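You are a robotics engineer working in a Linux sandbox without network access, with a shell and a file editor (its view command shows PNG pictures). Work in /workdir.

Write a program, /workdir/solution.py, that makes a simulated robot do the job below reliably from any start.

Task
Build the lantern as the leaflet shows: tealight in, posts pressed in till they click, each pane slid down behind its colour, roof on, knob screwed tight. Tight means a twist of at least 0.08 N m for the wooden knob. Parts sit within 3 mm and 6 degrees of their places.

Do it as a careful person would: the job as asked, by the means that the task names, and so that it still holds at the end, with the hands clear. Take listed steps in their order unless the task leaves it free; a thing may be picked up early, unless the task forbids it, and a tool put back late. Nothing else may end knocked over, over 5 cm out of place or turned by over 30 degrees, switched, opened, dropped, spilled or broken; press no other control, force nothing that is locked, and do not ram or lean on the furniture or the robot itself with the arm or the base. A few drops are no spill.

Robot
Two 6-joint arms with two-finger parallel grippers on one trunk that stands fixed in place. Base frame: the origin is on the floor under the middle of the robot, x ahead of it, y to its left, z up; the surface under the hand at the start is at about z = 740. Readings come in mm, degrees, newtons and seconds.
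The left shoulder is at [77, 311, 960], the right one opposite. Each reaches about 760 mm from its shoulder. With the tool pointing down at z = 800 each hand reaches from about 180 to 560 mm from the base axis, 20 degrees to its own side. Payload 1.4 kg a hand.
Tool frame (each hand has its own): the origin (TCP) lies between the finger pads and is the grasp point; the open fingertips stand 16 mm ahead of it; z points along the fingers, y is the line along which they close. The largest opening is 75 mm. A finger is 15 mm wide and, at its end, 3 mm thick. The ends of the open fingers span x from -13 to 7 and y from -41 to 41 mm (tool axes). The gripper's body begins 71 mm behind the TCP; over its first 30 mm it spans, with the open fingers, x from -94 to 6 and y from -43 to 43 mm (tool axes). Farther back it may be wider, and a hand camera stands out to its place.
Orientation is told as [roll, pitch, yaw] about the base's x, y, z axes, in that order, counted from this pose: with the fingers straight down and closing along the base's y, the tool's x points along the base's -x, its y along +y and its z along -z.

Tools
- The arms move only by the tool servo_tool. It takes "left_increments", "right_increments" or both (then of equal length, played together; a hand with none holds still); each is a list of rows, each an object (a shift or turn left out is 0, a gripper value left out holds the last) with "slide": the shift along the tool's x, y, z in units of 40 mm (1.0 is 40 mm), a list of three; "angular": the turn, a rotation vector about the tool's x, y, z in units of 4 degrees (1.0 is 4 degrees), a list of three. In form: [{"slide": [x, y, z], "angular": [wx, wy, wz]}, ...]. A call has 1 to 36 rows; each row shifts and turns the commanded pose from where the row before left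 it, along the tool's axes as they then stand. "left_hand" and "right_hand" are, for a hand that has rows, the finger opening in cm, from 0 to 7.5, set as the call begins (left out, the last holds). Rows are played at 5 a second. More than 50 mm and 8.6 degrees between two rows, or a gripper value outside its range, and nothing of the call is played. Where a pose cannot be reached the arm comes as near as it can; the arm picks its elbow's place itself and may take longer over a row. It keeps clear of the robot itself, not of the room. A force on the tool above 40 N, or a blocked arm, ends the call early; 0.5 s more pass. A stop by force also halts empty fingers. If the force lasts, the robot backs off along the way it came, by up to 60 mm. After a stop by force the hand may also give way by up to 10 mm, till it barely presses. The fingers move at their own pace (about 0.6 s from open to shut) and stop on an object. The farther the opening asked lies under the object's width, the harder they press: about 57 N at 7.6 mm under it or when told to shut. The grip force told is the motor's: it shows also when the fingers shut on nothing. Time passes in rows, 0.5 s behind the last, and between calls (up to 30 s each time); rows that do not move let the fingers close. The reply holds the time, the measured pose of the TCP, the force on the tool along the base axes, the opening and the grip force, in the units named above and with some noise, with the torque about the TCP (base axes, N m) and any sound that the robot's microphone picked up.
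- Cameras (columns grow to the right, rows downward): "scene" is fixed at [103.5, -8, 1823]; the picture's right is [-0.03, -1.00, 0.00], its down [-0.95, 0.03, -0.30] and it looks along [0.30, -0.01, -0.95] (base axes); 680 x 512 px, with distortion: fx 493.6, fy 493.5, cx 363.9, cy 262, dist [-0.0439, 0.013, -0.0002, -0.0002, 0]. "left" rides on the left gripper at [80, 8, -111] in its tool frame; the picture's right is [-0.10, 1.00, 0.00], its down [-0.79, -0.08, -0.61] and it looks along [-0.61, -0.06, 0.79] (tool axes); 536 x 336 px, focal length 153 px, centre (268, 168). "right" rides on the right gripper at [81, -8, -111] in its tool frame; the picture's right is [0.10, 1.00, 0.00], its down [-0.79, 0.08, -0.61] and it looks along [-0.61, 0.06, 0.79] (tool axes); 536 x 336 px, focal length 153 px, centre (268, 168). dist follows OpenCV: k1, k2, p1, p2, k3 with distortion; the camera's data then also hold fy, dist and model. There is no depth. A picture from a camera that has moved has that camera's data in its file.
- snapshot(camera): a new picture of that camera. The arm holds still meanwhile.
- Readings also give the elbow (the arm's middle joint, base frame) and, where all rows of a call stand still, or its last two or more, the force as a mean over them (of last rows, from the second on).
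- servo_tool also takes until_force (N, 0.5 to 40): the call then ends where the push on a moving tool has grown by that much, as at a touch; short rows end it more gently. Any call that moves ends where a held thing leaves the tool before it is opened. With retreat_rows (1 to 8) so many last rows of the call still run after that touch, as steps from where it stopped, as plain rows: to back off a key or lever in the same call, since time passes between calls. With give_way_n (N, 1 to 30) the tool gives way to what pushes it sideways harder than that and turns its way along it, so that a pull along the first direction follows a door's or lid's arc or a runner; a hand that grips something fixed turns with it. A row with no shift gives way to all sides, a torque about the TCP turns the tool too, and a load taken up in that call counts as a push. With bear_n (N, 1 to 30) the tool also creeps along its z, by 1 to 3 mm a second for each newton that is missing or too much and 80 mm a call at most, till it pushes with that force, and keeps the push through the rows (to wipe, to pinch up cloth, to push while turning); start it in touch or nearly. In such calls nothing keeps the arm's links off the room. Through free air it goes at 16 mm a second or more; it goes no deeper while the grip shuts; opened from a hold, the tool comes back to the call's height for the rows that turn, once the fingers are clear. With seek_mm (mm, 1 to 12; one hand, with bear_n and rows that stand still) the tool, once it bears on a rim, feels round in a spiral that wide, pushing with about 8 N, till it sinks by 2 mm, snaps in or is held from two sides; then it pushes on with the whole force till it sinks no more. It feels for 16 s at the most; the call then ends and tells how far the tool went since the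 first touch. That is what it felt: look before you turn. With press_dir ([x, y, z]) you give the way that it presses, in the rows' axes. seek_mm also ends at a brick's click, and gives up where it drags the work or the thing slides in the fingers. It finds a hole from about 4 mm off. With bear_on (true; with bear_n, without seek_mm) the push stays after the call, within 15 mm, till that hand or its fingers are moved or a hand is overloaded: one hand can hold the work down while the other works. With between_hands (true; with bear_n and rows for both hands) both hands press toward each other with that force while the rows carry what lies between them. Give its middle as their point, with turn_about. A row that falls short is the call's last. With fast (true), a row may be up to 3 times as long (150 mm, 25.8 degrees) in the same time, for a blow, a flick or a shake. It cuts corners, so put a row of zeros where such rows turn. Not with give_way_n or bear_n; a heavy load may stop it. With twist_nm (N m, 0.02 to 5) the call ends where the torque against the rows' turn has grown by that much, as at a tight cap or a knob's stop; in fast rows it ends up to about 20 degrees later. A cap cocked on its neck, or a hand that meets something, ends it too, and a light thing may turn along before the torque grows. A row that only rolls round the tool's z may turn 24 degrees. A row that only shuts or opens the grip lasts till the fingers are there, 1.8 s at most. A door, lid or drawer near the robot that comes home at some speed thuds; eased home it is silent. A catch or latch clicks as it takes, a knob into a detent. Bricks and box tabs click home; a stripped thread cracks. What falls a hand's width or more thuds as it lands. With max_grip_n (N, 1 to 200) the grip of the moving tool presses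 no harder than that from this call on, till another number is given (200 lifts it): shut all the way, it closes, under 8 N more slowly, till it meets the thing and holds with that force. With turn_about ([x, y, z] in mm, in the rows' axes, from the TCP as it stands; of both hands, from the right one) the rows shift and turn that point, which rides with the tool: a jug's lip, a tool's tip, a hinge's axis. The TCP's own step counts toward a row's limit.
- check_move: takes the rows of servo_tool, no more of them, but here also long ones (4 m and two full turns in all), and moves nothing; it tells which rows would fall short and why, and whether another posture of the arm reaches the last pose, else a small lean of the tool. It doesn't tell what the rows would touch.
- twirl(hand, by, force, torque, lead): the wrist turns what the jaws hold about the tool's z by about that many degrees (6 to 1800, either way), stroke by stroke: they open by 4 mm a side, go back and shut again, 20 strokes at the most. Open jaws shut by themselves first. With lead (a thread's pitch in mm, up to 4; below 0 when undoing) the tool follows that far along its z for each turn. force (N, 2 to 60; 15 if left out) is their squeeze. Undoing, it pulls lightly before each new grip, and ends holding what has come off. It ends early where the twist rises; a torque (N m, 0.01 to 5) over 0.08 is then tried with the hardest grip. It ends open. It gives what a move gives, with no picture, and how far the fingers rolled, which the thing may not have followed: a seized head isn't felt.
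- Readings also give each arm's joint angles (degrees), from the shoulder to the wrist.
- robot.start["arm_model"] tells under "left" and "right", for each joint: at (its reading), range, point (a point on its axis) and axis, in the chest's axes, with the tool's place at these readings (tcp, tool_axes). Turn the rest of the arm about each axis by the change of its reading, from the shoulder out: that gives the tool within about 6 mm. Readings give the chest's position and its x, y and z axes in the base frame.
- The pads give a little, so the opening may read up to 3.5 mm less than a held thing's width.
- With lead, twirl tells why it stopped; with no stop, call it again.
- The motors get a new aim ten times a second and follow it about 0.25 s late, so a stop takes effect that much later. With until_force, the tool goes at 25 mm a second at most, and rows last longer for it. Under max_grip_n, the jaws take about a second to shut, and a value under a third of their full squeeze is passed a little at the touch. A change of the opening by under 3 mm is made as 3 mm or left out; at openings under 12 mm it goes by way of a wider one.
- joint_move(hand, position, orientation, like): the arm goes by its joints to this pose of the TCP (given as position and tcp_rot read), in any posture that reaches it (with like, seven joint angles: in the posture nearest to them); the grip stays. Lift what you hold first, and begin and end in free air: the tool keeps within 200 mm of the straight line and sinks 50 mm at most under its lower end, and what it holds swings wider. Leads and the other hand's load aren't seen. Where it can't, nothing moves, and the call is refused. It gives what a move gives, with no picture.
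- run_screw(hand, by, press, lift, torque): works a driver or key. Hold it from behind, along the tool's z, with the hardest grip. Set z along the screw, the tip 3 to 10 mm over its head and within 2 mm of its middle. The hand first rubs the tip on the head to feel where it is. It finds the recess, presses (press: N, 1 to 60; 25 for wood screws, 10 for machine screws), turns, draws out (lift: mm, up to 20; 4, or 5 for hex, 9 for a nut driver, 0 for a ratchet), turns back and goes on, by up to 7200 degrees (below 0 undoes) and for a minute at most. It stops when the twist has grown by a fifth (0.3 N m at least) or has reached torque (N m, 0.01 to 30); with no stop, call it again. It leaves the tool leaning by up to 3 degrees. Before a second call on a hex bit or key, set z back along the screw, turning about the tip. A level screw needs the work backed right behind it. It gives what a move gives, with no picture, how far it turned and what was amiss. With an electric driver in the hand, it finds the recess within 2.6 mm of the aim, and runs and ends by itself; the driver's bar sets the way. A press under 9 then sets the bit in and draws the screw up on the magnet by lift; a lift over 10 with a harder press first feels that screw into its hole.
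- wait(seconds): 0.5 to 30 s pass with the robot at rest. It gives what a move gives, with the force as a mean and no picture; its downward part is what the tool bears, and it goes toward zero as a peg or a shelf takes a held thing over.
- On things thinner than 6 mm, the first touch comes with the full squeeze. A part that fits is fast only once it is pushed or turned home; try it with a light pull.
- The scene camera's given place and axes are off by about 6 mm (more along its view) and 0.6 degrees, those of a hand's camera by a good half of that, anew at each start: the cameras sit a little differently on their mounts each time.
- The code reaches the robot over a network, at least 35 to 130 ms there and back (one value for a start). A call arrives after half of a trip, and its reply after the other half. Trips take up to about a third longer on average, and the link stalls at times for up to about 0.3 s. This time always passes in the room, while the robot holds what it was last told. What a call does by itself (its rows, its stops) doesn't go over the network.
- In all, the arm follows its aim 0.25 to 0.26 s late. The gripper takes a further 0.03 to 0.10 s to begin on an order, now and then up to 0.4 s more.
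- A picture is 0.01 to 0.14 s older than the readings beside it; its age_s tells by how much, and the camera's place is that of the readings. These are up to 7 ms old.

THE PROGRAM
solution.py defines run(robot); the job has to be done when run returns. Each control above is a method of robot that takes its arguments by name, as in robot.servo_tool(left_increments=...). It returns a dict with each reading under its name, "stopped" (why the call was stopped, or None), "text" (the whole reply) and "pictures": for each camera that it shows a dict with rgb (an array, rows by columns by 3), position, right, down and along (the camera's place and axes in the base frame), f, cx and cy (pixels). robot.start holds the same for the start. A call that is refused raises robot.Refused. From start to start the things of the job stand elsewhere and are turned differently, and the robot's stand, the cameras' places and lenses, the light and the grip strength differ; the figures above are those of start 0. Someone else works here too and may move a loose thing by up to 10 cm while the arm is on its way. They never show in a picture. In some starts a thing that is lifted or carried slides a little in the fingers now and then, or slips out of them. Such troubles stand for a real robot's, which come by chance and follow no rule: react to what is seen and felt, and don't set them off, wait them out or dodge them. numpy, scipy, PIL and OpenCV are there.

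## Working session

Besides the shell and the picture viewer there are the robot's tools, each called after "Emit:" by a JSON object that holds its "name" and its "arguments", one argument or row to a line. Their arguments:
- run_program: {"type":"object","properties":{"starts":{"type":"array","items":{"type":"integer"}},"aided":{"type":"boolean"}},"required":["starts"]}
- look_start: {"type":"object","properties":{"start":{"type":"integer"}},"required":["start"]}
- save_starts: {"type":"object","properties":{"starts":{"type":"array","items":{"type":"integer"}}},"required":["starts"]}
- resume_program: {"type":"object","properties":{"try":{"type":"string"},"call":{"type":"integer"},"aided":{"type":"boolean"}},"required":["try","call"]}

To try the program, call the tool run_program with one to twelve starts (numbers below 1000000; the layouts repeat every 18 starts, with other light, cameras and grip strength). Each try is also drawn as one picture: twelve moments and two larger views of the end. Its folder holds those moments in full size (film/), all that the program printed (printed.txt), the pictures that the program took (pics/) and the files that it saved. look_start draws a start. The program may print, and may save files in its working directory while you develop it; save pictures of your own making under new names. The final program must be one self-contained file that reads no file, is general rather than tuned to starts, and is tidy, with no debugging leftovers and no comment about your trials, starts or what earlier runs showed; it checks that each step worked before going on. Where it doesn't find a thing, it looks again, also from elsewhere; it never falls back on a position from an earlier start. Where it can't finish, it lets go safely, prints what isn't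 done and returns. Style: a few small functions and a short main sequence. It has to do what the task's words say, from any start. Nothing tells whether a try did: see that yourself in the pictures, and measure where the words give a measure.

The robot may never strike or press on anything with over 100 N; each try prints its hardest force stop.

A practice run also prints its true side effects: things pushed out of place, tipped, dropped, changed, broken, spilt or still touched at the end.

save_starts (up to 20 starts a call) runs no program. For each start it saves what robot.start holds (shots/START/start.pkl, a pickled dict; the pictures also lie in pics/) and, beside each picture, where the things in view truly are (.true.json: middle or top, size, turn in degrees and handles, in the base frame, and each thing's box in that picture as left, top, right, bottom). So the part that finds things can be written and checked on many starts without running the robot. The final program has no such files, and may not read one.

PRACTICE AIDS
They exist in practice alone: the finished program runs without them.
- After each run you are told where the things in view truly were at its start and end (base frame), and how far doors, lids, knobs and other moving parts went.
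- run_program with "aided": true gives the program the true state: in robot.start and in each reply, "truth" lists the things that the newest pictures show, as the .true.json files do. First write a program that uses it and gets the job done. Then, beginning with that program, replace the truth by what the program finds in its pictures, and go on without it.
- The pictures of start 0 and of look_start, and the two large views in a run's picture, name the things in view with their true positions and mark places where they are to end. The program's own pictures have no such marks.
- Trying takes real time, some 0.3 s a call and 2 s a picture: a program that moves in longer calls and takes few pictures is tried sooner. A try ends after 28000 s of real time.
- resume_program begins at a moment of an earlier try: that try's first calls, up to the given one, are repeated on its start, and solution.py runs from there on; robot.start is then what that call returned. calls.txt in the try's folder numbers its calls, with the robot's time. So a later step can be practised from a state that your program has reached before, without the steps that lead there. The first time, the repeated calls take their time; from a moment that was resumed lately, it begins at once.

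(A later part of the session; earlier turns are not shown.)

```bash
cd /workdir/src; ls; cat mk.sh; wc -l [a-g]_*.py; cat a_geo.py d_arm.py
```

```text
a_geo.py
b_vis.py
c_kit.py
d_arm.py
e_find.py
f_job.py
lv.py
mk.sh
odd.py
offline.py
plantest.py
replay.py
sub.py
z_dev.py
#!/bin/bash
# mk.sh [checkpoint path] [experiment file] : development build;  mk.sh final : clean build
cd /workdir/src
if [ "$1" = final ]; then cat [a-g]_*.py > ../solution.py
else (cat [a-g]_*.py z_dev.py; echo "RESUME = '$1'"; [ -n "$2" ] && cat $2) > ../solution.py; fi
python -c "import ast;ast.parse(open('/workdir/solution.py').read())" && wc -l ../solution.py
  102 a_geo.py
  199 b_vis.py
  125 c_kit.py
  343 d_arm.py
  271 e_find.py
  386 f_job.py
 1426 total
"""Builds the lantern: tealight in, posts clicked home, panes behind their colours, roof on, knob screwed tight.

The hands' readings are off by millimetres and degrees, so every picture of a hand's camera is matched against a
model of the kit. That tells where the hand truly is, where the parts lie and how they sit in the fingers.
"""
from contextlib import suppress
from dataclasses import dataclass
from functools import lru_cache
from operator import itemgetter

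import cv2
import numpy as np
from scipy.linalg import block_diag
from scipy.optimize import linear_sum_assignment
from scipy.spatial import ConvexHull
from scipy.spatial.transform import Rotation


class Trouble(Exception):
    """A step did not work out."""


# ------------------------------------------------------------------ geometry (mm, degrees, 4 x 4 poses)

DOWN = np.diag([-1.0, 1.0, -1.0])
first = itemgetter(0)


def rot(vector):
    return Rotation.from_rotvec(vector, degrees=True).as_matrix()


def pose(R=np.eye(3), p=(0, 0, 0)):
    T = np.eye(4)
    T[:3, :3], T[:3, 3] = R, p
    return T


def shift(x=0, y=0, z=0):
    return pose(p=(x, y, z))


def spin(degrees):
    return pose(rot([0, 0, degrees]))


def pitch(degrees):
    return pose(rot([0, degrees, 0]))


def nudge(x):
    """The pose for a shift and a rotation vector, or one pose for each row of them."""
    T = np.tile(np.eye(4), x.shape[:-1] + (1, 1))
    T[..., :3, :3], T[..., :3, 3] = rot(x[..., 3:]), x[..., :3]
    return T


def inv(T):
    return pose(T[:3, :3].T, -T[:3, :3].T @ T[:3, 3])


def gap(A, B):
    """Shift and turn from pose A to pose B, along A's axes."""
    D = inv(A) @ B
    return np.r_[D[:3, 3], Rotation.from_matrix(D[:3, :3]).as_rotvec(degrees=True)]


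def apply(T, points):
    return np.asarray(points, float) @ T[:3, :3].T + T[:3, 3]


def norm(v):
    return np.linalg.norm(v, axis=-1)


def unit(v):
    return v / (norm(v)[..., None] + 1e-9)


def grid(*axes):
    return np.stack(np.meshgrid(*axes, indexing="ij"), -1).reshape(-1, len(axes)).astype(float)


def variances(*deviations):
    return np.diag(np.square(deviations, dtype=float))


def tool(yaw, lean, p=(0, 0, 0)):
    """Fingers down, leaned forward about the closing line, then turned about the vertical."""
    return pose(rot([0, 0, yaw]) @ rot([0, -lean, 0]) @ DOWN, p)


def box(centre, size):
    return grid(*[(-.5, .5)] * 3) * size + centre


def lathe(*rings, n=24):
    """Points of a round body, given as (radius, height) pairs."""
    a = np.arange(n) * 2 * np.pi / n
    return np.vstack([np.c_[r * np.cos(a), r * np.sin(a), np.full(n, z)] for r, z in rings])


# ------------------------------------------------------------------ the arms

DETOURS = [(0, 0, 40), (0, 0, 80), (-50, 0, 40), (-50, 0, 100), (0, 50, 50), (-110, 0, 50), (-40, -50, 50), (0, 0, 140)]
STIFFNESS = np.array([4.5, 4.5, 10, 0.23, 0.21, 0.18])      # of the joints, in N m a degree


class Kinematics:
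    JOINTS = [0, 1, 3, 4, 5, 6]

    def __init__(self, start, side):
        model, chest = start["arm_model"][side], np.array(start["chest position"])
        self.at, self.range, self.point, self.axis = (np.array(model[k], float)[self.JOINTS]
                                                      for k in ("at", "range", "point", "axis"))
        self.point, self.axis = self.point + chest, unit(self.axis)
        self.range[2, 0] = 20       # the arm never straightens its elbow more than this
        self.easy = self.range + [12, -12]
        self.home = pose(Rotation.from_matrix(np.array(model["tool_axes"]).T).as_matrix(), chest + model["tcp"])

    def chain(self, q):
        """The tool's pose, and each joint's point and axis in the tool's frame."""
        T, points, axes = np.eye(4), [], []
        for point, axis, R in zip(self.point, self.axis, rot(self.axis * (q - self.at)[:, None])):
            points.append(apply(T, point))
            axes.append(T[:3, :3] @ axis)
            T = T @ pose(R, point - R @ point)
        T = T @ self.home
        return T, apply(inv(T), points), np.array(axes) @ T[:3, :3]

    def forward(self, q):
        """The tool's pose, and how it shifts and turns along its own axes for a degree of each joint."""
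        T, points, axes = self.chain(q)
        return T, np.hstack([np.radians(np.cross(points, axes)), axes]).T

    def motors(self, q):
        """The poses of the wrist's two motors in the tool's frame. The second one stands out to a side."""
        _, points, (*_, a, b, _) = self.chain(q)
        b = b * np.sign(b @ (points[4] - points[5]))
        return [pose(np.c_[b, np.cross(a, b), a], points[3]), pose(np.c_[a, np.cross(b, a), b], points[4] + 24 * b)]

    def solve(self, goal, q):
        """Joint angles for a pose and the degrees left to the nearest limit (below 0: out of reach)."""
        scale = np.array([1, 1, 1, 4, 4, 4.0])
        for _ in range(20):
            T, J = self.forward(q)
            error, J = gap(T, goal) * scale, J * scale[:, None]
            if norm(error) < 0.1:
                return q, min((q - self.range[:, 0]).min(), (self.range[:, 1] - q).min())
            for _ in range(2):      # the second time without the joints that stand at their limits
                step = np.linalg.solve(J.T @ J + 0.05 * np.eye(6), J.T @ error)
                J = J * (np.clip(q + step, *self.range.T) != q)
            q = np.clip(q + step * 30 / max(30, np.abs(step).max()), *self.range.T)
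        return q, -norm(error)


class Drift:
    """Learns how the true tool pose differs from its reading: joint offsets, a misplaced kit and a smooth rest."""

    def __init__(self):
        self.seen = []

    @staticmethod
    def causes(T, J):
        R, kit = T[:3, :3], np.zeros((6, 6))
        kit[:3, :3], kit[3:, 3:] = R.T, R.T
        kit[:3, 3:] = R.T @ np.radians(np.cross(np.eye(3), T[:3, 3])).T
        return np.hstack([J * [1, 1, 1.2, 2, 2, 3], kit * [12, 12, 5, .3, .3, 3], np.diag([1.5, 1.5, 1.5, .5, .5, .5])])

    @staticmethod
    def covariance(q1, causes1, q2, causes2):
        near = np.exp(-.5 * (norm(q1[:, None] - q2) / 30) ** 2)
        return causes1 @ causes2.T + np.kron(near, variances(1, 1, 1, .2, .2, .2))

    def add(self, q, causes, error, spread):
        self.seen = self.seen[:4] + self.seen[4:][-45:] + [(q, causes, error, spread)]
        q, causes, error, spread = zip(*self.seen)
        self.q, self.all_causes = np.array(q), np.vstack(causes)
        play = np.r_[np.full(len(q) - 1, 0.4), 0.15] ** 2
        noise = block_diag(*spread) + np.kron(np.diag(play), variances(1, 1, 1, .25, .25, .25))
        self.inverse = np.linalg.inv(self.covariance(self.q, self.all_causes, self.q, self.all_causes) + noise)
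        self.weights = self.inverse @ np.concatenate(error)

    def predict(self, q, causes):
        own = self.covariance(q[None], causes, q[None], causes)
        if not self.seen:
            return np.zeros(6), own
        cross = self.covariance(q[None], causes, self.q, self.all_causes)
        return cross @ self.weights, own - cross @ self.inverse @ cross.T


class Arm:
    """One arm and its camera. Poses given to it are true poses in the kit's frame."""

    def __init__(self, robot, side, bench):
        self.robot, self.side, self.bench = robot, side, bench
        self.sign = 1 if side == "left" else -1
        self.kin, self.drift = Kinematics(robot.start, side), Drift()
        self.clicked = False
        self.note(robot.start)
        self.command, self.opening, self.gains = self.reading, 75, []
        self.mount = self.given_mount = inv(self.reading) @ View(robot.start["pictures"][side]).read

    def note(self, reply):
        turn = Rotation.from_euler("xyz", reply[self.side + "_tcp_rot"], degrees=True).as_matrix()
        self.reading = pose(turn @ DOWN, reply[self.side + "_position"])
        self.q = np.array(reply[self.side + "_joint angles"])[Kinematics.JOINTS]
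        self.width, self.reply = reply[self.side + "_grip_width"], reply
        self.clicked |= "snap" in reply.get("text", "")

    def estimate(self, reading, q):
        """The reading in the kit's frame, what may set the tool off it, and by how much (mean and covariance)."""
        T = inv(self.bench.frame) @ reading
        causes = Drift.causes(T, self.kin.forward(q)[1])
        return (T, causes) + self.drift.predict(q, causes)

    def truly(self, reading, q):
        T, _, error, _ = self.estimate(reading, q)
        return T @ nudge(error)

    @property
    def T(self):
        return self.truly(self.reading, self.q)

    @property
    def lag(self):
        """How far the tool stays above its aim: friction, and whatever it bears on."""
        return self.reading[2, 3] - self.command[2, 3]

    @property
    def other(self):
        return self.bench.right if self is self.bench.left else self.bench.left

    @property
    def load(self):
        return next((part for part in self.bench.parts if part.carrier is self), None)

    def aim(self, goal):
        """The reading at which the tool truly is at the goal, its joint angles and their margin."""
        reading, q = self.bench.frame @ goal, self.kin.at
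        for _ in range(3):
            q, margin = self.kin.solve(reading, q)
            if margin < -60:
                break
            reading = self.bench.frame @ goal @ inv(nudge(self.estimate(reading, q)[2]))
        return reading, q, margin

    def room(self, T, q, opening, but=None, load=None):
        """How far the hand at pose T, its wrist at joint angles q and its load stay from everything else."""
        own = [(hand_shape(round(opening), self.sign), T)] + ([(load.shape, T @ load.local)] if load else [])
        wrist = [(MOTOR, T @ P) for P in self.kin.motors(q)]
        things = [(SURROUNDINGS, np.eye(4)), (TRUNK, inv(self.bench.frame))]
        things += [(p.shape, p.T) for p in self.bench.known() if p not in (but, load)]
        other = hand_shape(round(self.other.width), -self.sign), self.other.T
        return min([clearance(*mine, *other) - 25 for mine in own]
                   + [clearance(*mine, *thing) for mine in own + wrist for thing in things])

    def effort(self, goals, opening, but=None, slack=0):
        """How awkward these poses are, from want of room or of reach; infinite where they cannot be had."""
        room = margin = 30
        for goal in goals:
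            _, q, spare = self.aim(goal)
            margin = min(margin, spare + slack)
            if margin < 2 or (room := min(room, self.room(goal, q, opening, but) + slack)) <= -1:
                return np.inf
        return 6 * np.exp(-room / 2.5) + 15 / margin

    def play(self, waypoints, step=30.0, turn=7.0, rest=0, **options):
        """Run the commanded pose through the waypoints (readings) in straight pieces."""
        path = [self.command]
        for goal in waypoints:
            start, d = path[-1], gap(path[-1], goal)
            n = int(np.ceil(max(norm(d[:3]) / step, norm(d[3:]) / turn, 1e-3)))
            for k in range(n):      # the robot takes a row in tenths of a mm and hundredths of a degree
                row = gap(path[-1], start @ nudge(d * (k + 1) / n))
                path.append(path[-1] @ nudge(np.r_[row[:3].round(1), row[3:].round(2)]))
        path += [path[-1]] * rest
        options[self.side + "_hand"] = self.opening / 10
        for k in range(0, len(path) - 1, 36):
            part = path[k:k + 37]
            rows = [{"slide": (d[:3] / 40).tolist(), "angular": (d[3:] / 4).tolist()} for d in map(gap, part, part[1:])]
            try:
                reply = self.robot.servo_tool(**{self.side + "_increments": rows}, **options)
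            except self.robot.Refused as refusal:
                raise Trouble(f"a move of the {self.side} arm was refused ({refusal})") from None
            self.note(reply)
            self.other.note(reply)
            short = "out of reach" in reply["text"]
            self.command = self.reading if short or reply["stopped"] else part[-1]
            if short or reply["stopped"] and "twist_nm" not in options:
                raise Trouble(f"the {self.side} arm " + ("cannot reach its aim" if short else "met something"))

    def line(self, *goals, **options):
        self.play([self.aim(goal)[0] for goal in goals], **options)

    def swing(self, q):
        """Go by the joints, so that every pose on the way is within reach."""
        steps = np.linspace(self.q, q, int(np.abs(q - self.q).max() / 6) + 2)[1:]
        self.play([self.kin.forward(s)[0] for s in steps], step=45, turn=8.4)

    def scout(self, stops):
        """Along a way through these joint angles: the stretch, the pose and the lacking share of the wanted room."""
        stretch, steps = zip(*[(k + 1, q) for k, (a, b) in enumerate(zip(stops, stops[1:]))
                               for q in np.linspace(a, b, int(np.abs(b - a).max() / 3) + 2)])
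        path = np.array([self.truly(self.kin.forward(q)[0], q) for q in steps])
        room = np.array([self.room(T, q, max(self.opening, self.width), load=self.load) for T, q in zip(path, steps)])
        wanted = np.minimum(*[room[k] - 2 + 0.2 * norm(path[:, :3, 3] - path[k, :3, 3]) for k in (0, -1)]).clip(max=20)
        return stops, stretch, path, ((wanted - room) / wanted.clip(5)).clip(0)

    def travel(self, goal):
        """Go to the goal directly or, where things stand in the way, over and round them."""
        _, end, margin = self.aim(goal)
        stops, stretch, path, lack = self.scout([self.q, end])
        for _ in range(3):
            ways, k = [(stops, stretch, path, lack)], lack.argmax()
            for x, y, z in DETOURS:
                if ways[-1][-1].max() > 0.1:
                    via = np.clip(self.aim(shift(x, y * self.sign, z) @ path[k])[1], *self.kin.easy.T)
                    ways.append(self.scout(stops[:stretch[k]] + [via] + stops[stretch[k]:]))
            stops, stretch, path, lack = min(ways, key=lambda way: norm(way[-1].clip(0.1) - 0.1))
        if margin < 0 or lack.max() > 0.6:
            raise Trouble(f"the {self.side} arm finds no free way")
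        for q in stops[1:]:
            self.swing(q)

    def settle(self, goal, within=0.7):
        """Trim the command until friction no longer keeps the tool off the goal, but force nothing."""
        for _ in range(3):
            error, lead = gap(self.T, goal), gap(self.reading, self.command)
            if max(norm(error[:3]), norm(error[3:])) > within and norm(lead[:3]) < 9:
                self.play([self.command @ nudge(0.7 * error)])

    def lead(self, force):
        """By how much the command must lead, along the tool's axes, for the soft joints to push with this force."""
        J = self.kin.forward(self.q)[1]
        return J @ (np.degrees(J[:3].T @ self.T[:3, :3].T @ force) / 1000 / STIFFNESS)

    def ease(self):
        """Stop pushing."""
        if norm(gap(self.command, self.reading)) > 0.1:
            self.play([self.reading], step=5)

    def fingers(self, opening, **options):
        self.opening = opening
        self.play([], rest=5, **options)

    def snapshot(self):
        view = View(self.robot.snapshot(camera=self.side)["pictures"][self.side], np.median(self.gains or [1], axis=0))
        self.reading = view.read @ inv(self.given_mount)
        return view

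    def find_fingers(self, views):
        """The camera sits a little off its given place: measure by how much from the fingers' outline."""
        fingers = Shape(*finger_pieces(self.width, "body", sections=FINGER[:5]), step=2, plain=True)
        given, y = inv(self.given_mount), self.width / 2 + 4
        inside = apply(given, grid([-20, -10, 0], [-y, y], [-35, -25]))     # their colour, as this camera shows it
        fingers.colour[:, :3] = np.median(np.vstack([view.sample(view.rgb, view.pixels(inside)) for view in views]), 0)
        tries = grid(*[np.arange(-8, 8.1, 1.6)] * 2, np.arange(-18, 18.1, 3), [0], [0], [0])
        x = tries[sum(search(view, fingers, given, nudge(tries) @ given, self) for view in views).argmax(), :3]
        x, _, found = fit(lambda x: [(view, fingers, shift(*x) @ given, self) for view in views], variances(3, 3, 6), x)
        self.mount = self.given_mount @ shift(*-x)
        return found > 0.45

    def furnish(self, view, camera):
        """Give a picture its camera's pose, and tell it what may hide things in it."""
        view.T, hands = camera, {self: inv(self.mount), self.other: inv(camera) @ self.other.T}
        view.blockers = [(arm, hand_shape(round(arm.width)), T) for arm, T in hands.items()]
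        view.blockers += [(p, p.shape, hands[p.carrier] @ p.local if p.carrier in hands else inv(camera) @ p.T)
                          for p in self.bench.known()]

    def locate(self, view):
        """Find where the camera and the lantern's base stand from the kit's edges, and learn from it."""
        T, causes, error, spread = self.estimate(self.reading, self.q)
        board, base, x = self.bench.board, self.bench.base, np.zeros(9)
        prior = block_diag(4 * spread + variances(1, 1, 1, .3, .3, .3), base.spread)

        def camera(x):
            return T @ nudge(error + x[:6]) @ self.mount

        def base_pose(x):
            return base.T @ shift(x[6], x[7]) @ spin(x[8])

        def terms(x):
            return [(view, BOARD, inv(camera(x)), board), (view, base.shape, inv(camera(x)) @ base_pose(x), base)]

        self.furnish(view, camera(x))
        if np.trace(spread[3:, 3:]) > 1:
            turns = nudge(grid([0], [0], [0], *[np.arange(-7, 7.1)] * 2, np.arange(-6, 6.1, 2)))
            best = turns[sum(search(view, shape, P, turns @ P, owner) for _, shape, P, owner in terms(x)).argmax()]
            x[:6] = gap(T, camera(x) @ inv(best) @ inv(self.mount)) - error
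            x = fit(terms, prior, x, (7, 6, 5, 4))[0]
            self.furnish(view, camera(x))
        x, spread, view.found = fit(terms, prior, x)
        if view.found > 0.35:
            self.drift.add(self.q, causes, error + x[:6], spread[:6, :6])
            base.local, base.spread = base_pose(x), spread[6:, 6:] + variances(.3, .3, .2)
        self.furnish(view, self.T @ self.mount)
        return view

    def balance(self, view):
        """The board's wood tells this camera's colour cast and brightness."""
        wood = apply(inv(view.T), grid(np.arange(-90, 91, 15), np.arange(-390, 391, 15), [BOARD_TOP]))
        wood = view.pixels(wood[view.shows(wood)])
        if len(wood) > 60 and view.found > 0.35:
            gain = COLOURS["wood"][:3] / np.median(view.sample(view.rgb, wood), 0)
            self.gains.append(gain * np.median(self.gains or [1], axis=0))

    def look(self):
        view = self.locate(self.snapshot())
        self.balance(view)
        return view


class Part:
    """A thing that rides with its carrier (the base or a hand) or stands free; its pose is None till it is found."""

    def __init__(self, name, shape, T=None, kind=None, home=None):
        self.name, self.shape, self.kind, self.home = name, shape, kind, home
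        self.carrier, self.local, self.spread = None, T, variances(1, 1, 1, 1, 1, 1)
        self.source = self.grip = None      # where and how it was last taken

    @property
    def T(self):
        return self.carrier.T @ self.local if self.carrier else self.local

    @property
    def is_pane(self):
        return self.kind.colour in PANE_COLOURS

    def put(self, T, carrier=None):
        self.carrier, self.local = carrier, inv(carrier.T) @ T if carrier else T


class Bench:
    """The two arms and what is known of the kit."""

    def __init__(self, robot):
        self.frame, self.parts = np.eye(4), []
        self.board, self.base = Part("board", BOARD, np.eye(4)), None
        self.left, self.right = Arm(robot, "left", self), Arm(robot, "right", self)

    def known(self):
        return [part for part in [self.board, self.base] + self.parts if part.local is not None]
```

```bash
cd /workdir/src; cat f_job.py
```

```text
# ------------------------------------------------------------------ handling

TOUCH = 5.5         # the arm's lag when a part rests on something with a few newtons
SAG = 10.0          # the arm may stay this far below its aim
STROKE = 100        # degrees that the knob is turned between two grips
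IN_PADS = np.array([1, 0, 1, 0, 1, 0])      # flat pads leave a part free to slide in x and z and to swivel about y


def stance(part, T):
    """The pose in which the fingers take a part that is seen at pose T."""
    if part.is_pane and T[2, 2] > 0.99 and T[2, 3] < BOARD_TOP / 2:     # loose in its rack: handier tipped to the robot
        return shift(*T[:3, 3]) @ pitch(-1) @ spin(np.degrees(np.arctan2(T[1, 0], T[0, 0])))
    if part.kind is POST and abs(T[2, 2]) < 0.3:                        # lying: flat on one face
        middle, roll = apply(T, part.shape.middle), np.degrees(np.arctan2(T[2, 1], T[2, 0]))
        return shift(z=max(ground(middle) + 8 - middle[2], 0)) @ T @ spin((roll + 45) % 90 - 45)
    return T


def taking(part):
    """The tool's poses that it takes to pick the part up, as a function of the one for the grip."""
    return lambda G: [G, shift(z=part.kind.lift) @ G]


def entry(part, target):
    """How high above the target the part may first meet it: on the lantern, in a pane's rack or on bare ground."""
    return part.kind.entry if target[2, 3] > BOARD_TOP / 2 else 17 if part.is_pane else 9


def placing(part, target):
    """The tool's poses that it takes to put the part at the target, as a function of the last one."""
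    strokes = [target @ spin(-STROKE) @ inv(target)] if part.kind is KNOB and target[2, 3] > 100 else []
    moves = [shift(z=max(entry(part, target) + 20, part.kind.lift)), np.eye(4), *strokes]
    return lambda G: [move @ G for move in moves]


def best_turn(arm, part, T, grip, goals):
    """Of the part's like-looking turns about its axis at pose T, the handiest for this grip: (effort, turned pose)."""
    choices = T @ turned(part.kind.symmetry, 360)
    efforts = [arm.effort(goals(G), part.kind.opening, part) if G[2, 2] < 0.1 else np.inf for G in choices @ grip]
    return min(efforts), choices[int(np.argmin(efforts))]


def plan(arm, part, source, target):
    """The handiest way to take a part from one pose to another: (effort, grip, the two poses as turned for it)."""
    best = (np.inf, None, None, None)
    for rank, grip in enumerate(part.kind.grips):
        take, taken = best_turn(arm, part, stance(part, source), grip, taking(part))
        taken = source @ inv(stance(part, source)) @ taken
        if take + rank / 3 < best[0]:
            place, placed = best_turn(arm, part, target, grip, placing(part, target))
            best = min(best, (take + place + rank / 3, grip, taken, placed), key=first)
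        if best[0] - rank / 3 < (1.8 if part.is_pane else 4.5):
            break
    return best


def check_hold(arm, part):
    """The fingers' opening tells whether they have the part."""
    if abs(arm.width - part.kind.width) > max(1.5, part.kind.width / 7):
        part.put(part.T)
        raise Trouble(f"the {part.name} is not in the fingers")


def watch(arm, part):
    """See how a part sits in the fingers now; over the lantern, with both cameras."""
    views = [eye.look() for eye in ([arm, arm.other] if norm(part.T[:2, 3]) < 100 else [arm])]
    check_hold(arm, part)
    for view in views:
        follow_base(view, arm.bench.base)
    if part.kind is TEALIGHT:       # its wax hardly shows against the yellow bar
        side = arm.bench.base.T @ next(p.home for p in arm.bench.parts if p.kind is PANES["yellow"])
        for view in views:
            view.mask(apply(side, box([BAR - SOCKET, 0, 0], [26, 68, 1])))
    if all(edge_on(view.T, part) for view in views):
        return
    T = arm.T @ nudge(gap(np.eye(4), part.local @ part.grip) * IN_PADS) @ inv(part.grip)
    swivel = 12 if len(views) > 1 else 3    # the hand's own camera can hardly tell it
    found, T, _ = recheck(views, part, T, variances(1, .3, 1, .3, 1, .3), variances(8, .3, 8, .3, swivel, .3), arm.T)
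    if found > SURE:
        part.put(T, arm)


def grasp(arm, part, grip):
    """Close in on a part, making sure on the way that it is still there, and grip it."""
    arm.opening, part.source, part.grip = part.kind.opening, stance(part, part.T), grip
    arm.travel(shift(z=part.kind.lift) @ part.source @ grip)
    for back in (part.kind.lift - 18, 0):
        if not confirm(arm.look(), part) or norm(gap(part.source, part.T)[:3]) > 18:
            raise Trouble(f"the {part.name} is not where it was")
        arm.line(shift(z=back) @ stance(part, part.T) @ grip, step=12)
    confirm(arm.look(), part)       # this look only trims the aim: from here on, the fingers tell whether it is there
    goal = stance(part, part.T) @ grip
    arm.settle(goal)
    arm.fingers(0, max_grip_n=part.kind.squeeze)
    part.carrier, part.local = arm, inv(grip @ nudge(gap(goal, arm.T) * IN_PADS))
    check_hold(arm, part)


def pick(arm, part, grip):
    """Grip a part, lift it out and see how it sits in the fingers."""
    grasp(arm, part, grip)
    arm.line(shift(z=part.kind.lift) @ arm.T, step=8)
    watch(arm, part)


def sink(arm, part, target, limit=TOUCH):
    """Lower a held part on to the target until it skids off or the arm lags by the limit. Did it get there?"""
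    depth = entry(part, target)
    near = min(depth / 2, 3.2) if depth < 50 else 40    # a pane that binds deep in its grooves slides home once let go
    for _ in range(40):
        error = gap(arm.T, target @ inv(part.local))
        x, y, z = arm.T[:3, :3] @ error[:3]
        skids = arm.lag > TOUCH and norm(part.T[:2, 3] - target[:2, 3]) > 12
        if arm.lag > limit or skids or z > (-near if part.kind is POST else 8):
            break
        step = min(-z - 4, 25) if 8 < -z < depth - 8 else 3.5
        sideways, most = (arm.command - arm.reading)[:2, 3], 6 + max(arm.lag, 0) / 2
        x, y = np.clip(sideways + 0.7 * np.array([x, y]), -most, most) - sideways
        arm.play([shift(x, y, -step) @ arm.command @ nudge(error * [0, 0, 0, .7, .7, .7])], step=max(step / 4, 1.8))
    return -z < near and not skids


def press(arm, post, target):
    """Push a post straight down, ever harder, until it clicks."""
    arm.clicked = False
    for more in [1.2] * 3 + [2.4] * 10:
        error = gap(arm.T, target @ inv(post.local))
        x, y, z = arm.T[:3, :3] @ error[:3]
        if arm.clicked or np.hypot(x, y) > 10 or z > 12:
            break
        trim = shift(0.7 * x, 0.7 * y) @ arm.command @ nudge(error * [0, 0, 0, .7, .7, .7])
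        arm.play([trim @ nudge(arm.lead([0, 0, -more]))], step=3)
    arm.ease()
    return arm.clicked


def wiggle(arm, knob, target):
    """Bear down in ever wider circles, so that a knob that stands on the stud's tip drops over it."""
    circles = [spin(a) @ shift(4 + a / 300) @ spin(-a) for a in range(0, 1050, 30)]
    arm.play([move @ arm.command for move in [*circles, np.eye(4)]], step=9)
    return knob.T[2, 3] - target[2, 3] < 1.5


def lower(arm, part, place, seat=None):
    """Set a held part into its place (a function, as the base may give way), feeling round for it if need be."""
    def above(height):
        return shift(z=depth + height) @ offset @ place() @ inv(part.local)

    depth, offset = entry(part, place()), np.eye(4)
    arm.travel(above(max(20, 36 - depth)))
    for k in range(8):
        watch(arm, part)
        offset = spin(137.5 * k) @ shift(1.2 * k ** 0.5) @ spin(-137.5 * k)
        if arm.effort([above(7), above(-depth)], arm.width, part, slack=3) == np.inf:
            raise Trouble(f"the {part.name} sits askew in the fingers")
        arm.line(above(7), step=6)
        free = arm.lag
        if free > 2 * TOUCH:        # it bears on something already: it has slid down in the fingers
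            part.put(shift(z=-7 - free) @ part.T, arm)
            arm.line(above(20), step=6)
            continue
        watch(arm, part)
        arm.settle(above(6))
        entered = sink(arm, part, offset @ place(), TOUCH + max(free / 2, -0.5))
        arm.bench.base.spread += variances(1, 1, 1)
        if entered and (not seat or seat(arm, part, offset @ place())):
            return
        rise(arm, max(above(10)[2, 3] - arm.T[2, 3], 8), step=6)
    raise Trouble(f"the {part.name} does not go into its place")


def rise(arm, height, step):
    """Lift the hand straight up, by this much or as far as the arm reaches."""
    heights = [z for z in np.linspace(0, height, 9)[1:] if z > 0 and arm.aim(shift(z=z) @ arm.T)[2] > 0]
    if heights:
        arm.line(shift(z=heights[-1]) @ arm.T, step=step)


def let_go(arm):
    """Stop pushing, open the fingers and lift them clear."""
    arm.ease()
    if part := arm.load:
        arm.fingers(part.kind.opening)
        part.put(part.T)
    rise(arm, (part.kind if part else KNOB).lift + SAG, step=12)


def free_places(arm, part):
    """The poses in which the part could lie on a free stretch of the board or in front of it, spot by spot."""
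    others = [p for p in arm.bench.known() if p is not part]
    for x, y in ((-55, 200), (-55, 330), (-170, 200), (-170, 90), (-30, 120)):
        poses = [resting(part, attitude, np.array([x, y * arm.sign, 0])) for attitude in part.kind.rests[::2]]
        yield [T for T in poses if all(clearance(part.shape, shift(z=15) @ T, p.shape, p.T) > 12 for p in others)]


def put_back(arm, part):
    """Get rid of a held part without dropping it: where it came from, or else on the board."""
    rise(arm, min(part.kind.entry + 10, 120 - part.T[2, 3]), step=8)
    for poses in [[part.source], *free_places(arm, part)]:
        ways = [best_turn(arm, part, T, inv(part.local), placing(part, T)) for T in poses]
        effort, placed = min(ways, key=first, default=(np.inf, None))
        if effort < np.inf and arm.load:
            with suppress(Trouble):
                lower(arm, part, lambda: placed)
                break
    else:
        if arm.load:
            with suppress(Trouble):
                arm.travel(shift(*[-55, 130 * arm.sign, 30] - apply(part.T, part.shape.middle)) @ shift(z=20) @ arm.T)
            sink(arm, part, shift(z=TABLE_TOP - part.T[2, 3]) @ part.T)
    let_go(arm)


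def shunt(arm, part):
    """No one grip takes the part home: lay it down where it is handier."""
    home, best = arm.bench.base.T @ part.home, (np.inf, None, None, None)
    source, grips = stance(part, part.T), [*part.kind.grips, *part.kind.spare]
    takes = [(*best_turn(arm, part, source, grip, taking(part)), grip) for grip in grips]
    takes = [take for take in sorted(takes, key=first)[:5] if take[0] < np.inf]
    for poses in free_places(arm, part):
        for T in poses if takes and best[0] > 12 else []:
            later = plan(arm, part, T, home)[0]
            for effort, taken, grip in takes:
                if effort + later + 1 < best[0]:
                    place, placed = best_turn(arm, part, T, grip, placing(part, T))
                    best = min(best, (effort + place + later, grip, taken, placed), key=first)
    _, grip, taken, placed = best
    if grip is None:
        raise Trouble(f"no grip takes the {part.name} to its place")
    part.put(taken)
    pick(arm, part, grip)
    lower(arm, part, lambda: placed)
    let_go(arm)


def screw(arm, knob):
    """Turn the knob clockwise stroke by stroke, following it down, until the twist stops two strokes running."""
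    base, stops, grip = arm.bench.base, 0, inv(knob.local)
    yaw, top = gap(base.T, knob.T)[5], min(knob.T[2, 3] + 2, 147.5)

    def about_stud(height, turn):
        return base.T @ shift(z=height) @ spin(yaw + turn) @ grip

    for k in range(36):
        height = max(top - STROKE / 360 * 1.2 * k, 141.5)
        arm.line(*[about_stud(height - 2.5, -a) for a in np.linspace(0, STROKE, 15)[1:]], twist_nm=0.15)
        stops = stops + 1 if arm.reply["stopped"] else 0
        knob.put(base.T @ shift(z=height), base)
        if stops:
            arm.ease()
        arm.fingers(40)
        base.spread += variances(.5, .5, .5)
        if stops >= 2 or k % 3 == 0:
            arm.look()
        if stops >= 2:
            return
        turn = gap(about_stud(0, 0) @ inv(grip), arm.T @ inv(grip))[5]
        if k == 0:
            grip = tool(0, 45, (-3, 0, 19))
        arm.line(*[about_stud(height + 1, a) for a in np.linspace(turn, 0, 14)[1:]], turn=8.5)
        if k % 3 == 0:
            arm.look()
        arm.settle(about_stud(height + 1, 0), 0.9)
        arm.fingers(0, max_grip_n=KNOB.squeeze)
        if abs(arm.width - KNOB.width) > 3:
            raise Trouble("the knob is not on its stud")
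    raise Trouble("the knob does not get tight")


def fills(view, pane, T):
    """Does the pane's colour fill its face at this pose and end at its top? Between the posts its edges are hidden."""
    def colour(low, high):
        face = apply(inv(view.T) @ T, grid([0], np.arange(-30, 31, 5), np.arange(low, high, 3)))
        face = view.pixels(face[view.shows(face, pane)])
        return np.median(view.sample(view.like(COLOURS[pane.kind.colour]), face)) if len(face) > 15 else 0

    return colour(8, 95) > max(0.25, 2 * colour(104, 116))


def at_home(arm, part):
    """Do the cameras show the part in its place? For a post, the click has told already."""
    views, base = [arm.look(), arm.other.look()], arm.bench.base
    T = home = base.T @ part.home
    done = part.kind is POST or part.is_pane and any(fills(view, part, home) for view in views)
    if not done:
        turn, slack = (0.5, 5) if part.kind is KNOB else (4, 3.5)       # the stud keeps the knob upright and centred
        found, T, _ = match(views, part, home, variances(3, 3, 3, turn, turn, turn))
        off = gap(home @ shift(*part.shape.middle), T @ shift(*part.shape.middle))
        off = np.array([norm(off[:2]) / slack, off[2] / 1.6, norm(off[3:5]) / 2.5, off[5] / 5])
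        done = found > SURE and np.abs(off).max() < (2 if part.is_pane else 1)
    part.put(home if done else T, base if done else None)
    return done


def install(arm, part):
    """One go at a part: take it, seat it, let go and check it."""
    base = arm.bench.base
    _, grip, taken, placed = plan(arm, part, part.T, base.T @ part.home)
    if grip is None:
        return shunt(arm, part)
    home = inv(base.T) @ placed @ shift(z=7 * (part.kind is KNOB))
    if part.kind is KNOB:
        arm.other.fingers(75)       # shut, they would hide the knob from their camera
    if part.kind is KNOB and norm(part.T[:3, 3] - placed[:3, 3]) < 9:       # on its thread already: never lift it
        part.put(shift(z=part.T[2, 3] - placed[2, 3]) @ placed)
        grasp(arm, part, grip)
    else:
        part.put(taken)
        pick(arm, part, grip)
        observe(arm.other, from_front=abs((placed @ grip)[0, 1]) > 0.9 and part.kind is not KNOB)
        lower(arm, part, lambda: base.T @ home, press if part.kind is POST else wiggle if part.kind is KNOB else None)
    if part.kind is KNOB:
        screw(arm, part)
    let_go(arm)
    if not at_home(arm, part):
        raise Trouble(f"the {part.name} does not sit in its place")


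def recover(arm, part):
    """Before another go: empty the hand and look for the part anew."""
    if arm.load:
        arm.fingers(0)
        with suppress(Trouble):
            check_hold(arm, part)
    if arm.load:
        put_back(arm, part)
    else:
        let_go(arm)
    for other in arm.bench.parts[-2:]:      # a fallen post is easily mistaken for the roof or the knob: find them first
        if part.kind is POST and other.local is None:
            with suppress(Trouble):
                find(arm, other)
    find(arm, part)


def insist(arm, part):
    """Keep at a part until it is in its place. If it has rolled over to the other arm's side, that arm takes over."""
    for attempt in range(12):
        try:
            if attempt:
                recover(arm, part)
            elif part.kind in (TEALIGHT, ROOF, KNOB):
                find(arm, part)
            arm = arm if on_side(arm, part.T[:3, 3]) else arm.other
            observe(arm.other)
            install(arm, part)
            if part.carrier is arm.bench.base:
                return
        except Trouble as trouble:
            print(f"{trouble}; trying again")
    raise Trouble(f"the {part.name} could not be fitted")


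def build(bench):
    """The leaflet's steps in their order; of the panes, the handiest goes first."""
    left, right = bench.left, bench.right
    tealight, *others, roof, knob = bench.parts
    for arm, parts in ((right, [tealight]), (left, others[:4]), (right, others[4:]), (left, [roof, knob])):
        parts = [part for part in parts if part.carrier is not bench.base]
        while parts:
            observe(arm.other)
            if parts[0].is_pane:
                parts.sort(key=lambda pane: plan(arm, pane, pane.T, bench.base.T @ pane.home)[0])
            insist(arm, parts.pop(0))


def withdraw(bench):
    """Lay down whatever is still held and take both hands clear."""
    for arm in (bench.left, bench.right):
        with suppress(Trouble):
            if arm.load:
                put_back(arm, arm.load)
            observe(arm)


def run(robot):
    bench = Bench(robot)
    try:
        survey(bench)
        build(bench)
        print("The lantern is built.")
    except Trouble as trouble:
        missing = [part.name for part in bench.parts if part.carrier is not bench.base] or ["everything"]
        print(f"Stopped, as {trouble}. Not fitted: {', '.join(missing)}.")
    if bench.parts:
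        withdraw(bench)
```

```bash
cd /workdir/src; cat e_find.py
```

```text
# ------------------------------------------------------------------ finding things

SURE = 0.4      # a thing is there when this share of its outline shows
LOOKOUTS = [(10, 340), (0, 440), (-20, 220), (-100, 330), (0, 40)]     # these views cover one arm's side of the table
DRAWS = np.random.default_rng(0).normal(size=(2000, 6)) * np.linspace(0, 2, 2000)[:, None]


def base_in(view, height):
    """The base's frame and its bar colours, from four patches at this height round a square of the right size."""
    spots = []
    for colour in PANE_COLOURS:
        _, _, stats, middles = cv2.connectedComponentsWithStats((view.like(COLOURS[colour]) > 0.3).astype(np.uint8))
        middles = middles[1:][stats[1:, cv2.CC_STAT_AREA] >= 8][:20]
        rays = np.c_[(middles - view.centre) / view.f, np.ones(len(middles))] @ view.T[:3, :3].T
        spots.append(view.T[:3, 3] + rays * (height - view.T[2, 3]) / np.minimum(rays[:, 2:], -1e-3))
    if min(map(len, spots)) == 0:
        return None
    picks = grid(*[range(len(s)) for s in spots]).astype(int)
    points = np.stack([s[picks[:, k]] for k, s in enumerate(spots)], 1)
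    spokes = (points - points.mean(1, keepdims=True)) @ [1, 1j, 0]
    yaw = np.angle((spokes ** 4).sum(1)) / 4
    side = np.round((np.angle(spokes) - yaw[:, None]) / (np.pi / 2)).astype(int) % 4
    error = np.abs(spokes - BAR * np.exp(1j * (yaw[:, None] + side * np.pi / 2))).max(1)
    error[(np.sort(side) != np.arange(4)).any(1)] = np.inf
    k = error.argmin()
    if error[k] > 14:
        return None
    return shift(*points[k].mean(0)) @ spin(np.degrees(yaw[k])), [PANE_COLOURS[i] for i in np.argsort(side[k])]


def match(views, part, T, spread, frame=None):
    """The pose near T in which the part fits the pictures best: (share of its outline found, pose, covariance).

    Shifts and turns count along the axes of the frame, by default level ones through the part's middle.
    """
    frame = shift(*apply(T, part.shape.middle)) if frame is None else frame
    tries = DRAWS @ np.linalg.cholesky(spread).T

    def moved(x):
        return frame @ nudge(x) @ inv(frame) @ T

    def terms(x):
        return [(view, part.shape, inv(view.T) @ moved(x), part) for view in views]

    score = sum(search(view, part.shape, P, inv(view.T) @ moved(tries), part) for view, _, P, _ in terms(tries[0]))
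    near, best = (fit(terms, spread, tries[k], doubt=0.012) for k in (0, score.argmax()))
    x, spread, found = best if best[2] > near[2] + 0.05 else near
    return found, moved(x), spread


def recheck(views, part, T, narrow, wide, frame=None):
    """Like match, but stay close to T unless the pictures clearly show the part elsewhere."""
    kept, moved = (match(views, part, T, spread, frame) for spread in (narrow, wide))
    return moved if moved[0] > kept[0] + 0.1 else kept


def follow_base(view, base):
    """The base is loose as well: go by its bars where they show it clearly better than its last place does."""
    seen = base_in(view, 0)
    if seen and 6 < norm(gap(base.T, seen[0])) < 130:
        old, new = (match([view], base, T, variances(3, 3, .1, .1, .1, 3)) for T in (base.T, seen[0]))
        if new[0] > max(old[0] + 0.2, SURE):
            base.local, base.spread = new[1], variances(2, 2, 2)


def resting(part, attitude, place):
    """The part's pose when it lies in this attitude with its middle over the place."""
    x, y, _ = place - apply(attitude, part.shape.middle)
    return shift(x, y, ground(place) - apply(attitude, part.shape.rim)[:, 2].min()) @ attitude


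def guess(view, part):
    """Poses on the ground that suit a picture, best first: patches of the part's colour, tried in every attitude."""
    xs, ys, size = np.arange(-220, 141, 5), np.arange(-600, 601, 5), np.median(part.shape.size)
    places = grid(xs, ys, [0])
    places[:, 2] = ground(places) + 12
    points = apply(inv(view.T), places)
    beyond = points * (1 + 10 / (view.T[2, 3] - places[:, 2:]))     # where the same rays all but meet the ground
    like = view.sample(view.like(COLOURS[part.kind.colour]), view.pixels(points))
    like *= view.shows(beyond, part) & (norm(points) < 400)
    narrow, wide = (cv2.GaussianBlur(like.reshape(len(xs), -1), (0, 0), size / k).ravel() for k in (20, 6))
    patches, guesses = narrow - wide, []
    offsets = nudge(grid(*[np.linspace(-1, 1, 13) * (10 + size / 6)] * 2, *[[0]] * 4))
    for _ in range(5):
        place = places[patches.argmax()]
        patches[norm(places - place) < size] = -1
        for attitude in part.kind.rests:
            tries = offsets @ resting(part, attitude, place)
            score = search(view, part.shape, inv(view.T) @ tries[len(tries) // 2], inv(view.T) @ tries, part)
            guesses.append((score.max(), tries[score.argmax()]))
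    return [T for _, T in sorted(guesses, key=first, reverse=True)]


def spot(view, part, likely, least):
    """Search a picture for a loose part. Once it has been handled, it may also have come to lie on top of something."""
    def has_room(T, lift):
        return all(clearance(part.shape, shift(z=lift) @ T, shape, view.T @ P) > -2
                   for owner, shape, P in view.blockers if owner is not part)

    spread, handled, guesses = variances(4, 4, 2, part.kind.tilt, part.kind.tilt, 6), part.source is not None, []
    for T in guess(view, part):
        ray = view.T[:3, 3] - apply(T, part.shape.middle)
        ray /= ray[2]
        for P in [shift(*ray * z) @ T for z in ((0, 8, 16) if handled else (0,))]:
            if len(guesses) < 6 and has_room(P, 9):
                propped = block_diag(np.outer(ray, ray) * 36, variances(7, 7, 0))
                guesses.append(match([view], part, P, spread + handled * propped))
                break
    matches = [match([view], part, T, spread) for T in likely]
    matches += [m for m in guesses if has_room(m[1], 4 if handled else 9)]
    found, T, spread = max(matches, key=first, default=(0, None, None))
    if found > least:
        part.put(T)
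        part.spread = spread
    return found > least


def sight(camera, part):
    """The direction from the part to the camera, along the part's axes."""
    return unit(apply(inv(part.T), camera[:3, 3]) - part.shape.middle)


def edge_on(camera, part):
    """A pane that is seen from its edge, or a post from its end, tells next to nothing of where it is."""
    x, _, z = np.abs(sight(camera, part))
    return part.is_pane and x < 0.24 or part.kind is POST and z > 0.97


def covered(camera, part, things):
    """The share of the part that other things hide from the camera."""
    points = np.vstack([camera[:3, 3], apply(part.T, part.shape.rim)])
    seen = [(thing.shape, apply(inv(thing.T), points)) for thing in things if thing is not part]
    return np.any([shape.hides(eye, np.array(rim)) for shape, (eye, *rim) in seen], axis=0).mean()


def dazzles(view, part):
    """A lying post may mirror the lamp, and then shows white."""
    green = view.sample(view.rgb, view.pixels(apply(inv(view.T) @ part.T, part.shape.rim)))[:, 1]
    return part.kind is POST and abs(part.T[2, 2]) < 0.5 and np.mean(green > 190) > 0.08


def confirm(view, part):
    """May a part still be about where it was? If so, take over what the picture adds."""
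    if edge_on(view.T, part):
        return True
    spread = part.spread + variances(1, 1, .7, .5, .5, .5)
    found, T, spread = recheck([view], part, part.T, spread, spread + variances(4, 4, .7, 2, 2, 3))
    if found > SURE:
        part.put(T, part.carrier)
        part.spread = spread
    return found > SURE or dazzles(view, part)


def look_at(arm, part, point, distance, yaw):
    """Take a picture that shows the point clear of the fingers, from about this distance and direction."""
    choices = []
    for turn, lean in grid(np.arange(-90, 91, 30), (10, 25, 40, 55)):
        camera = tool(turn, lean) @ arm.mount
        goal = tool(turn, lean, point - apply(camera, unit(np.array([0, -0.3, 1])) * distance))
        effort = arm.effort([goal], arm.width) + abs(turn - yaw) / 60 + lean / 30
        if part.local is not None:      # a pane is best seen on its face, and a post's peg from the side
            camera = goal @ arm.mount
            effort += 9 * edge_on(camera, part) + 6 * (part.kind is POST) * abs(sight(camera, part)[2])
            effort += 12 * covered(camera, part, arm.bench.known())
        choices.append((effort, goal))
    effort, goal = min(choices, key=first)
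    if effort == np.inf:
        raise Trouble(f"the {arm.side} camera cannot get there")
    arm.travel(goal)
    return arm.look()


def observe(arm, from_front=False):
    """Hold this hand clear of the lantern, where its camera sees the other hand's work from another side."""
    yaw, x, y = (-78, -215, 80) if from_front else (-65, -70, 190)
    goal = tool(yaw * arm.sign, 56, (x, y * arm.sign, 200))
    if norm(gap(arm.T, goal)) > 20:
        arm.travel(goal)
        arm.fingers(0)


def on_side(arm, point):
    """Is the point on this arm's side of the table, or at the lantern between the sides?"""
    return point[1] * arm.sign > -75


def seek(arm, part, likely, yaw, least):
    """Look for a part from one place after another, and then once more from close by. Was it found?"""
    places = [apply(T, part.shape.middle) for T in likely if on_side(arm, T[:3, 3])]
    for place in places + [np.array([x, y * arm.sign, BOARD_TOP]) for x, y in LOOKOUTS]:
        with suppress(Trouble):
            if spot(look_at(arm, part, place, 270, yaw), part, likely, SURE):
                close = look_at(arm, part, apply(part.T, part.shape.middle), 140 + part.shape.size.max() / 2, yaw)
                if spot(close, part, [part.T], least):
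                    return True
        part.put(None)
    return False


def find(arm, part):
    """Search this arm's side and, for a part that may have fallen, the other side too; then again, from elsewhere."""
    likely = [T for T in (part.T, part.source) if T is not None]
    part.put(None)
    for yaw, least in ((0, 0.65 if part.kind is POST else 0.5), (-45, SURE)):
        for seeker in [arm] if part.source is None else [arm, arm.other]:
            observe(seeker.other)
            if seek(seeker, part, likely, yaw * seeker.sign, least):
                return
    raise Trouble(f"the {part.name} is nowhere to be seen")


def find_base(bench):
    """Look down with both hands till the base shows, and get to know their cameras on the way."""
    arms, views = (bench.right, bench.left), {}
    stations = (-30, 380, 220), (-10, 400, 130), (-40, 340, 150), (0, 330, 200), (-20, 430, 170)
    for k, (yaw, x, y) in enumerate(stations):
        for arm in arms:
            arm.swing(arm.aim(tool(yaw * arm.sign, 25, (x, y * arm.sign, 950)))[1])
            views.setdefault(arm, [View(arm.robot.start["pictures"][arm.side])]).append(arm.snapshot())
        seen = [base for arm in arms for view in views[arm][1:] if (base := base_in(view, TABLE_HEIGHT - TABLE_TOP))]
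        if k > 0 and seen and all([arm.find_fingers(views[arm]) for arm in arms]):
            break
    if not seen:
        raise Trouble("the lantern's base is nowhere to be seen")
    return seen[-1]


def kit_parts(sides):
    """The parts in the leaflet's order, each with its place on the base. Posts and panes come in the board's racks."""
    corners = [(1, -1), (1, 1), (-1, -1), (-1, 1)]
    posts = [Part("post", POST.shape, shift(x, y, -8), POST, shift(i * SOCKET, j * SOCKET, -1))
             for (x, y), (i, j) in zip(POST_RACK, corners)]
    slots = [shift(x, y, BOARD_TOP) @ pitch(2.7) for x, y in PANE_RACK]
    panes = [Part(colour + " pane", PANES[colour].shape, slot, PANES[colour], spin(90 * k) @ shift(SOCKET))
             for k, (colour, slot) in enumerate(zip(sides, slots))]
    return [Part("tealight", TEALIGHT.shape, None, TEALIGHT, shift(z=-5)), *posts, *panes,
            Part("roof", ROOF.shape, None, ROOF, shift(z=94)), Part("knob", KNOB.shape, None, KNOB, shift(z=141))]


def scan(arm):
    """Three pictures of this arm's half of the board; they teach how far its readings are off."""
    views = []
    for yaw, lean, x, y, z in ((-25, 10, -100, 150, 220), (-50, 35, -40, 140, 170), (10, 30, -70, 200, 190)):
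        arm.swing(arm.aim(tool(yaw * arm.sign, lean, (x, y * arm.sign, z)))[1])
        views.append(arm.look())
    if not arm.drift.seen:
        raise Trouble("the board cannot be made out")
    return views


def sort_panes(panes, views):
    """See which colour stands in which rack."""
    def score(pane, owner):
        seen = [(view, inv(view.T) @ owner.T) for view in views]
        return sum(search(view, pane.shape, T, T[None], owner)[0] for view, T in seen)

    slots, scores = [pane.T for pane in panes], [[score(pane, owner) for owner in panes] for pane in panes]
    for pane, k in zip(panes, linear_sum_assignment(scores, maximize=True)[1]):
        pane.put(slots[k])


def survey(bench):
    """Find the base and learn how the kit is laid out round it."""
    bench.frame, sides = find_base(bench)
    bench.base = Part("base", base_shape(sides), np.eye(4))
    bench.base.spread = variances(1, 1, 1)
    bench.parts = kit_parts(sides)
    scan(bench.left)
    sort_panes([part for part in bench.parts if part.is_pane], scan(bench.right))
```

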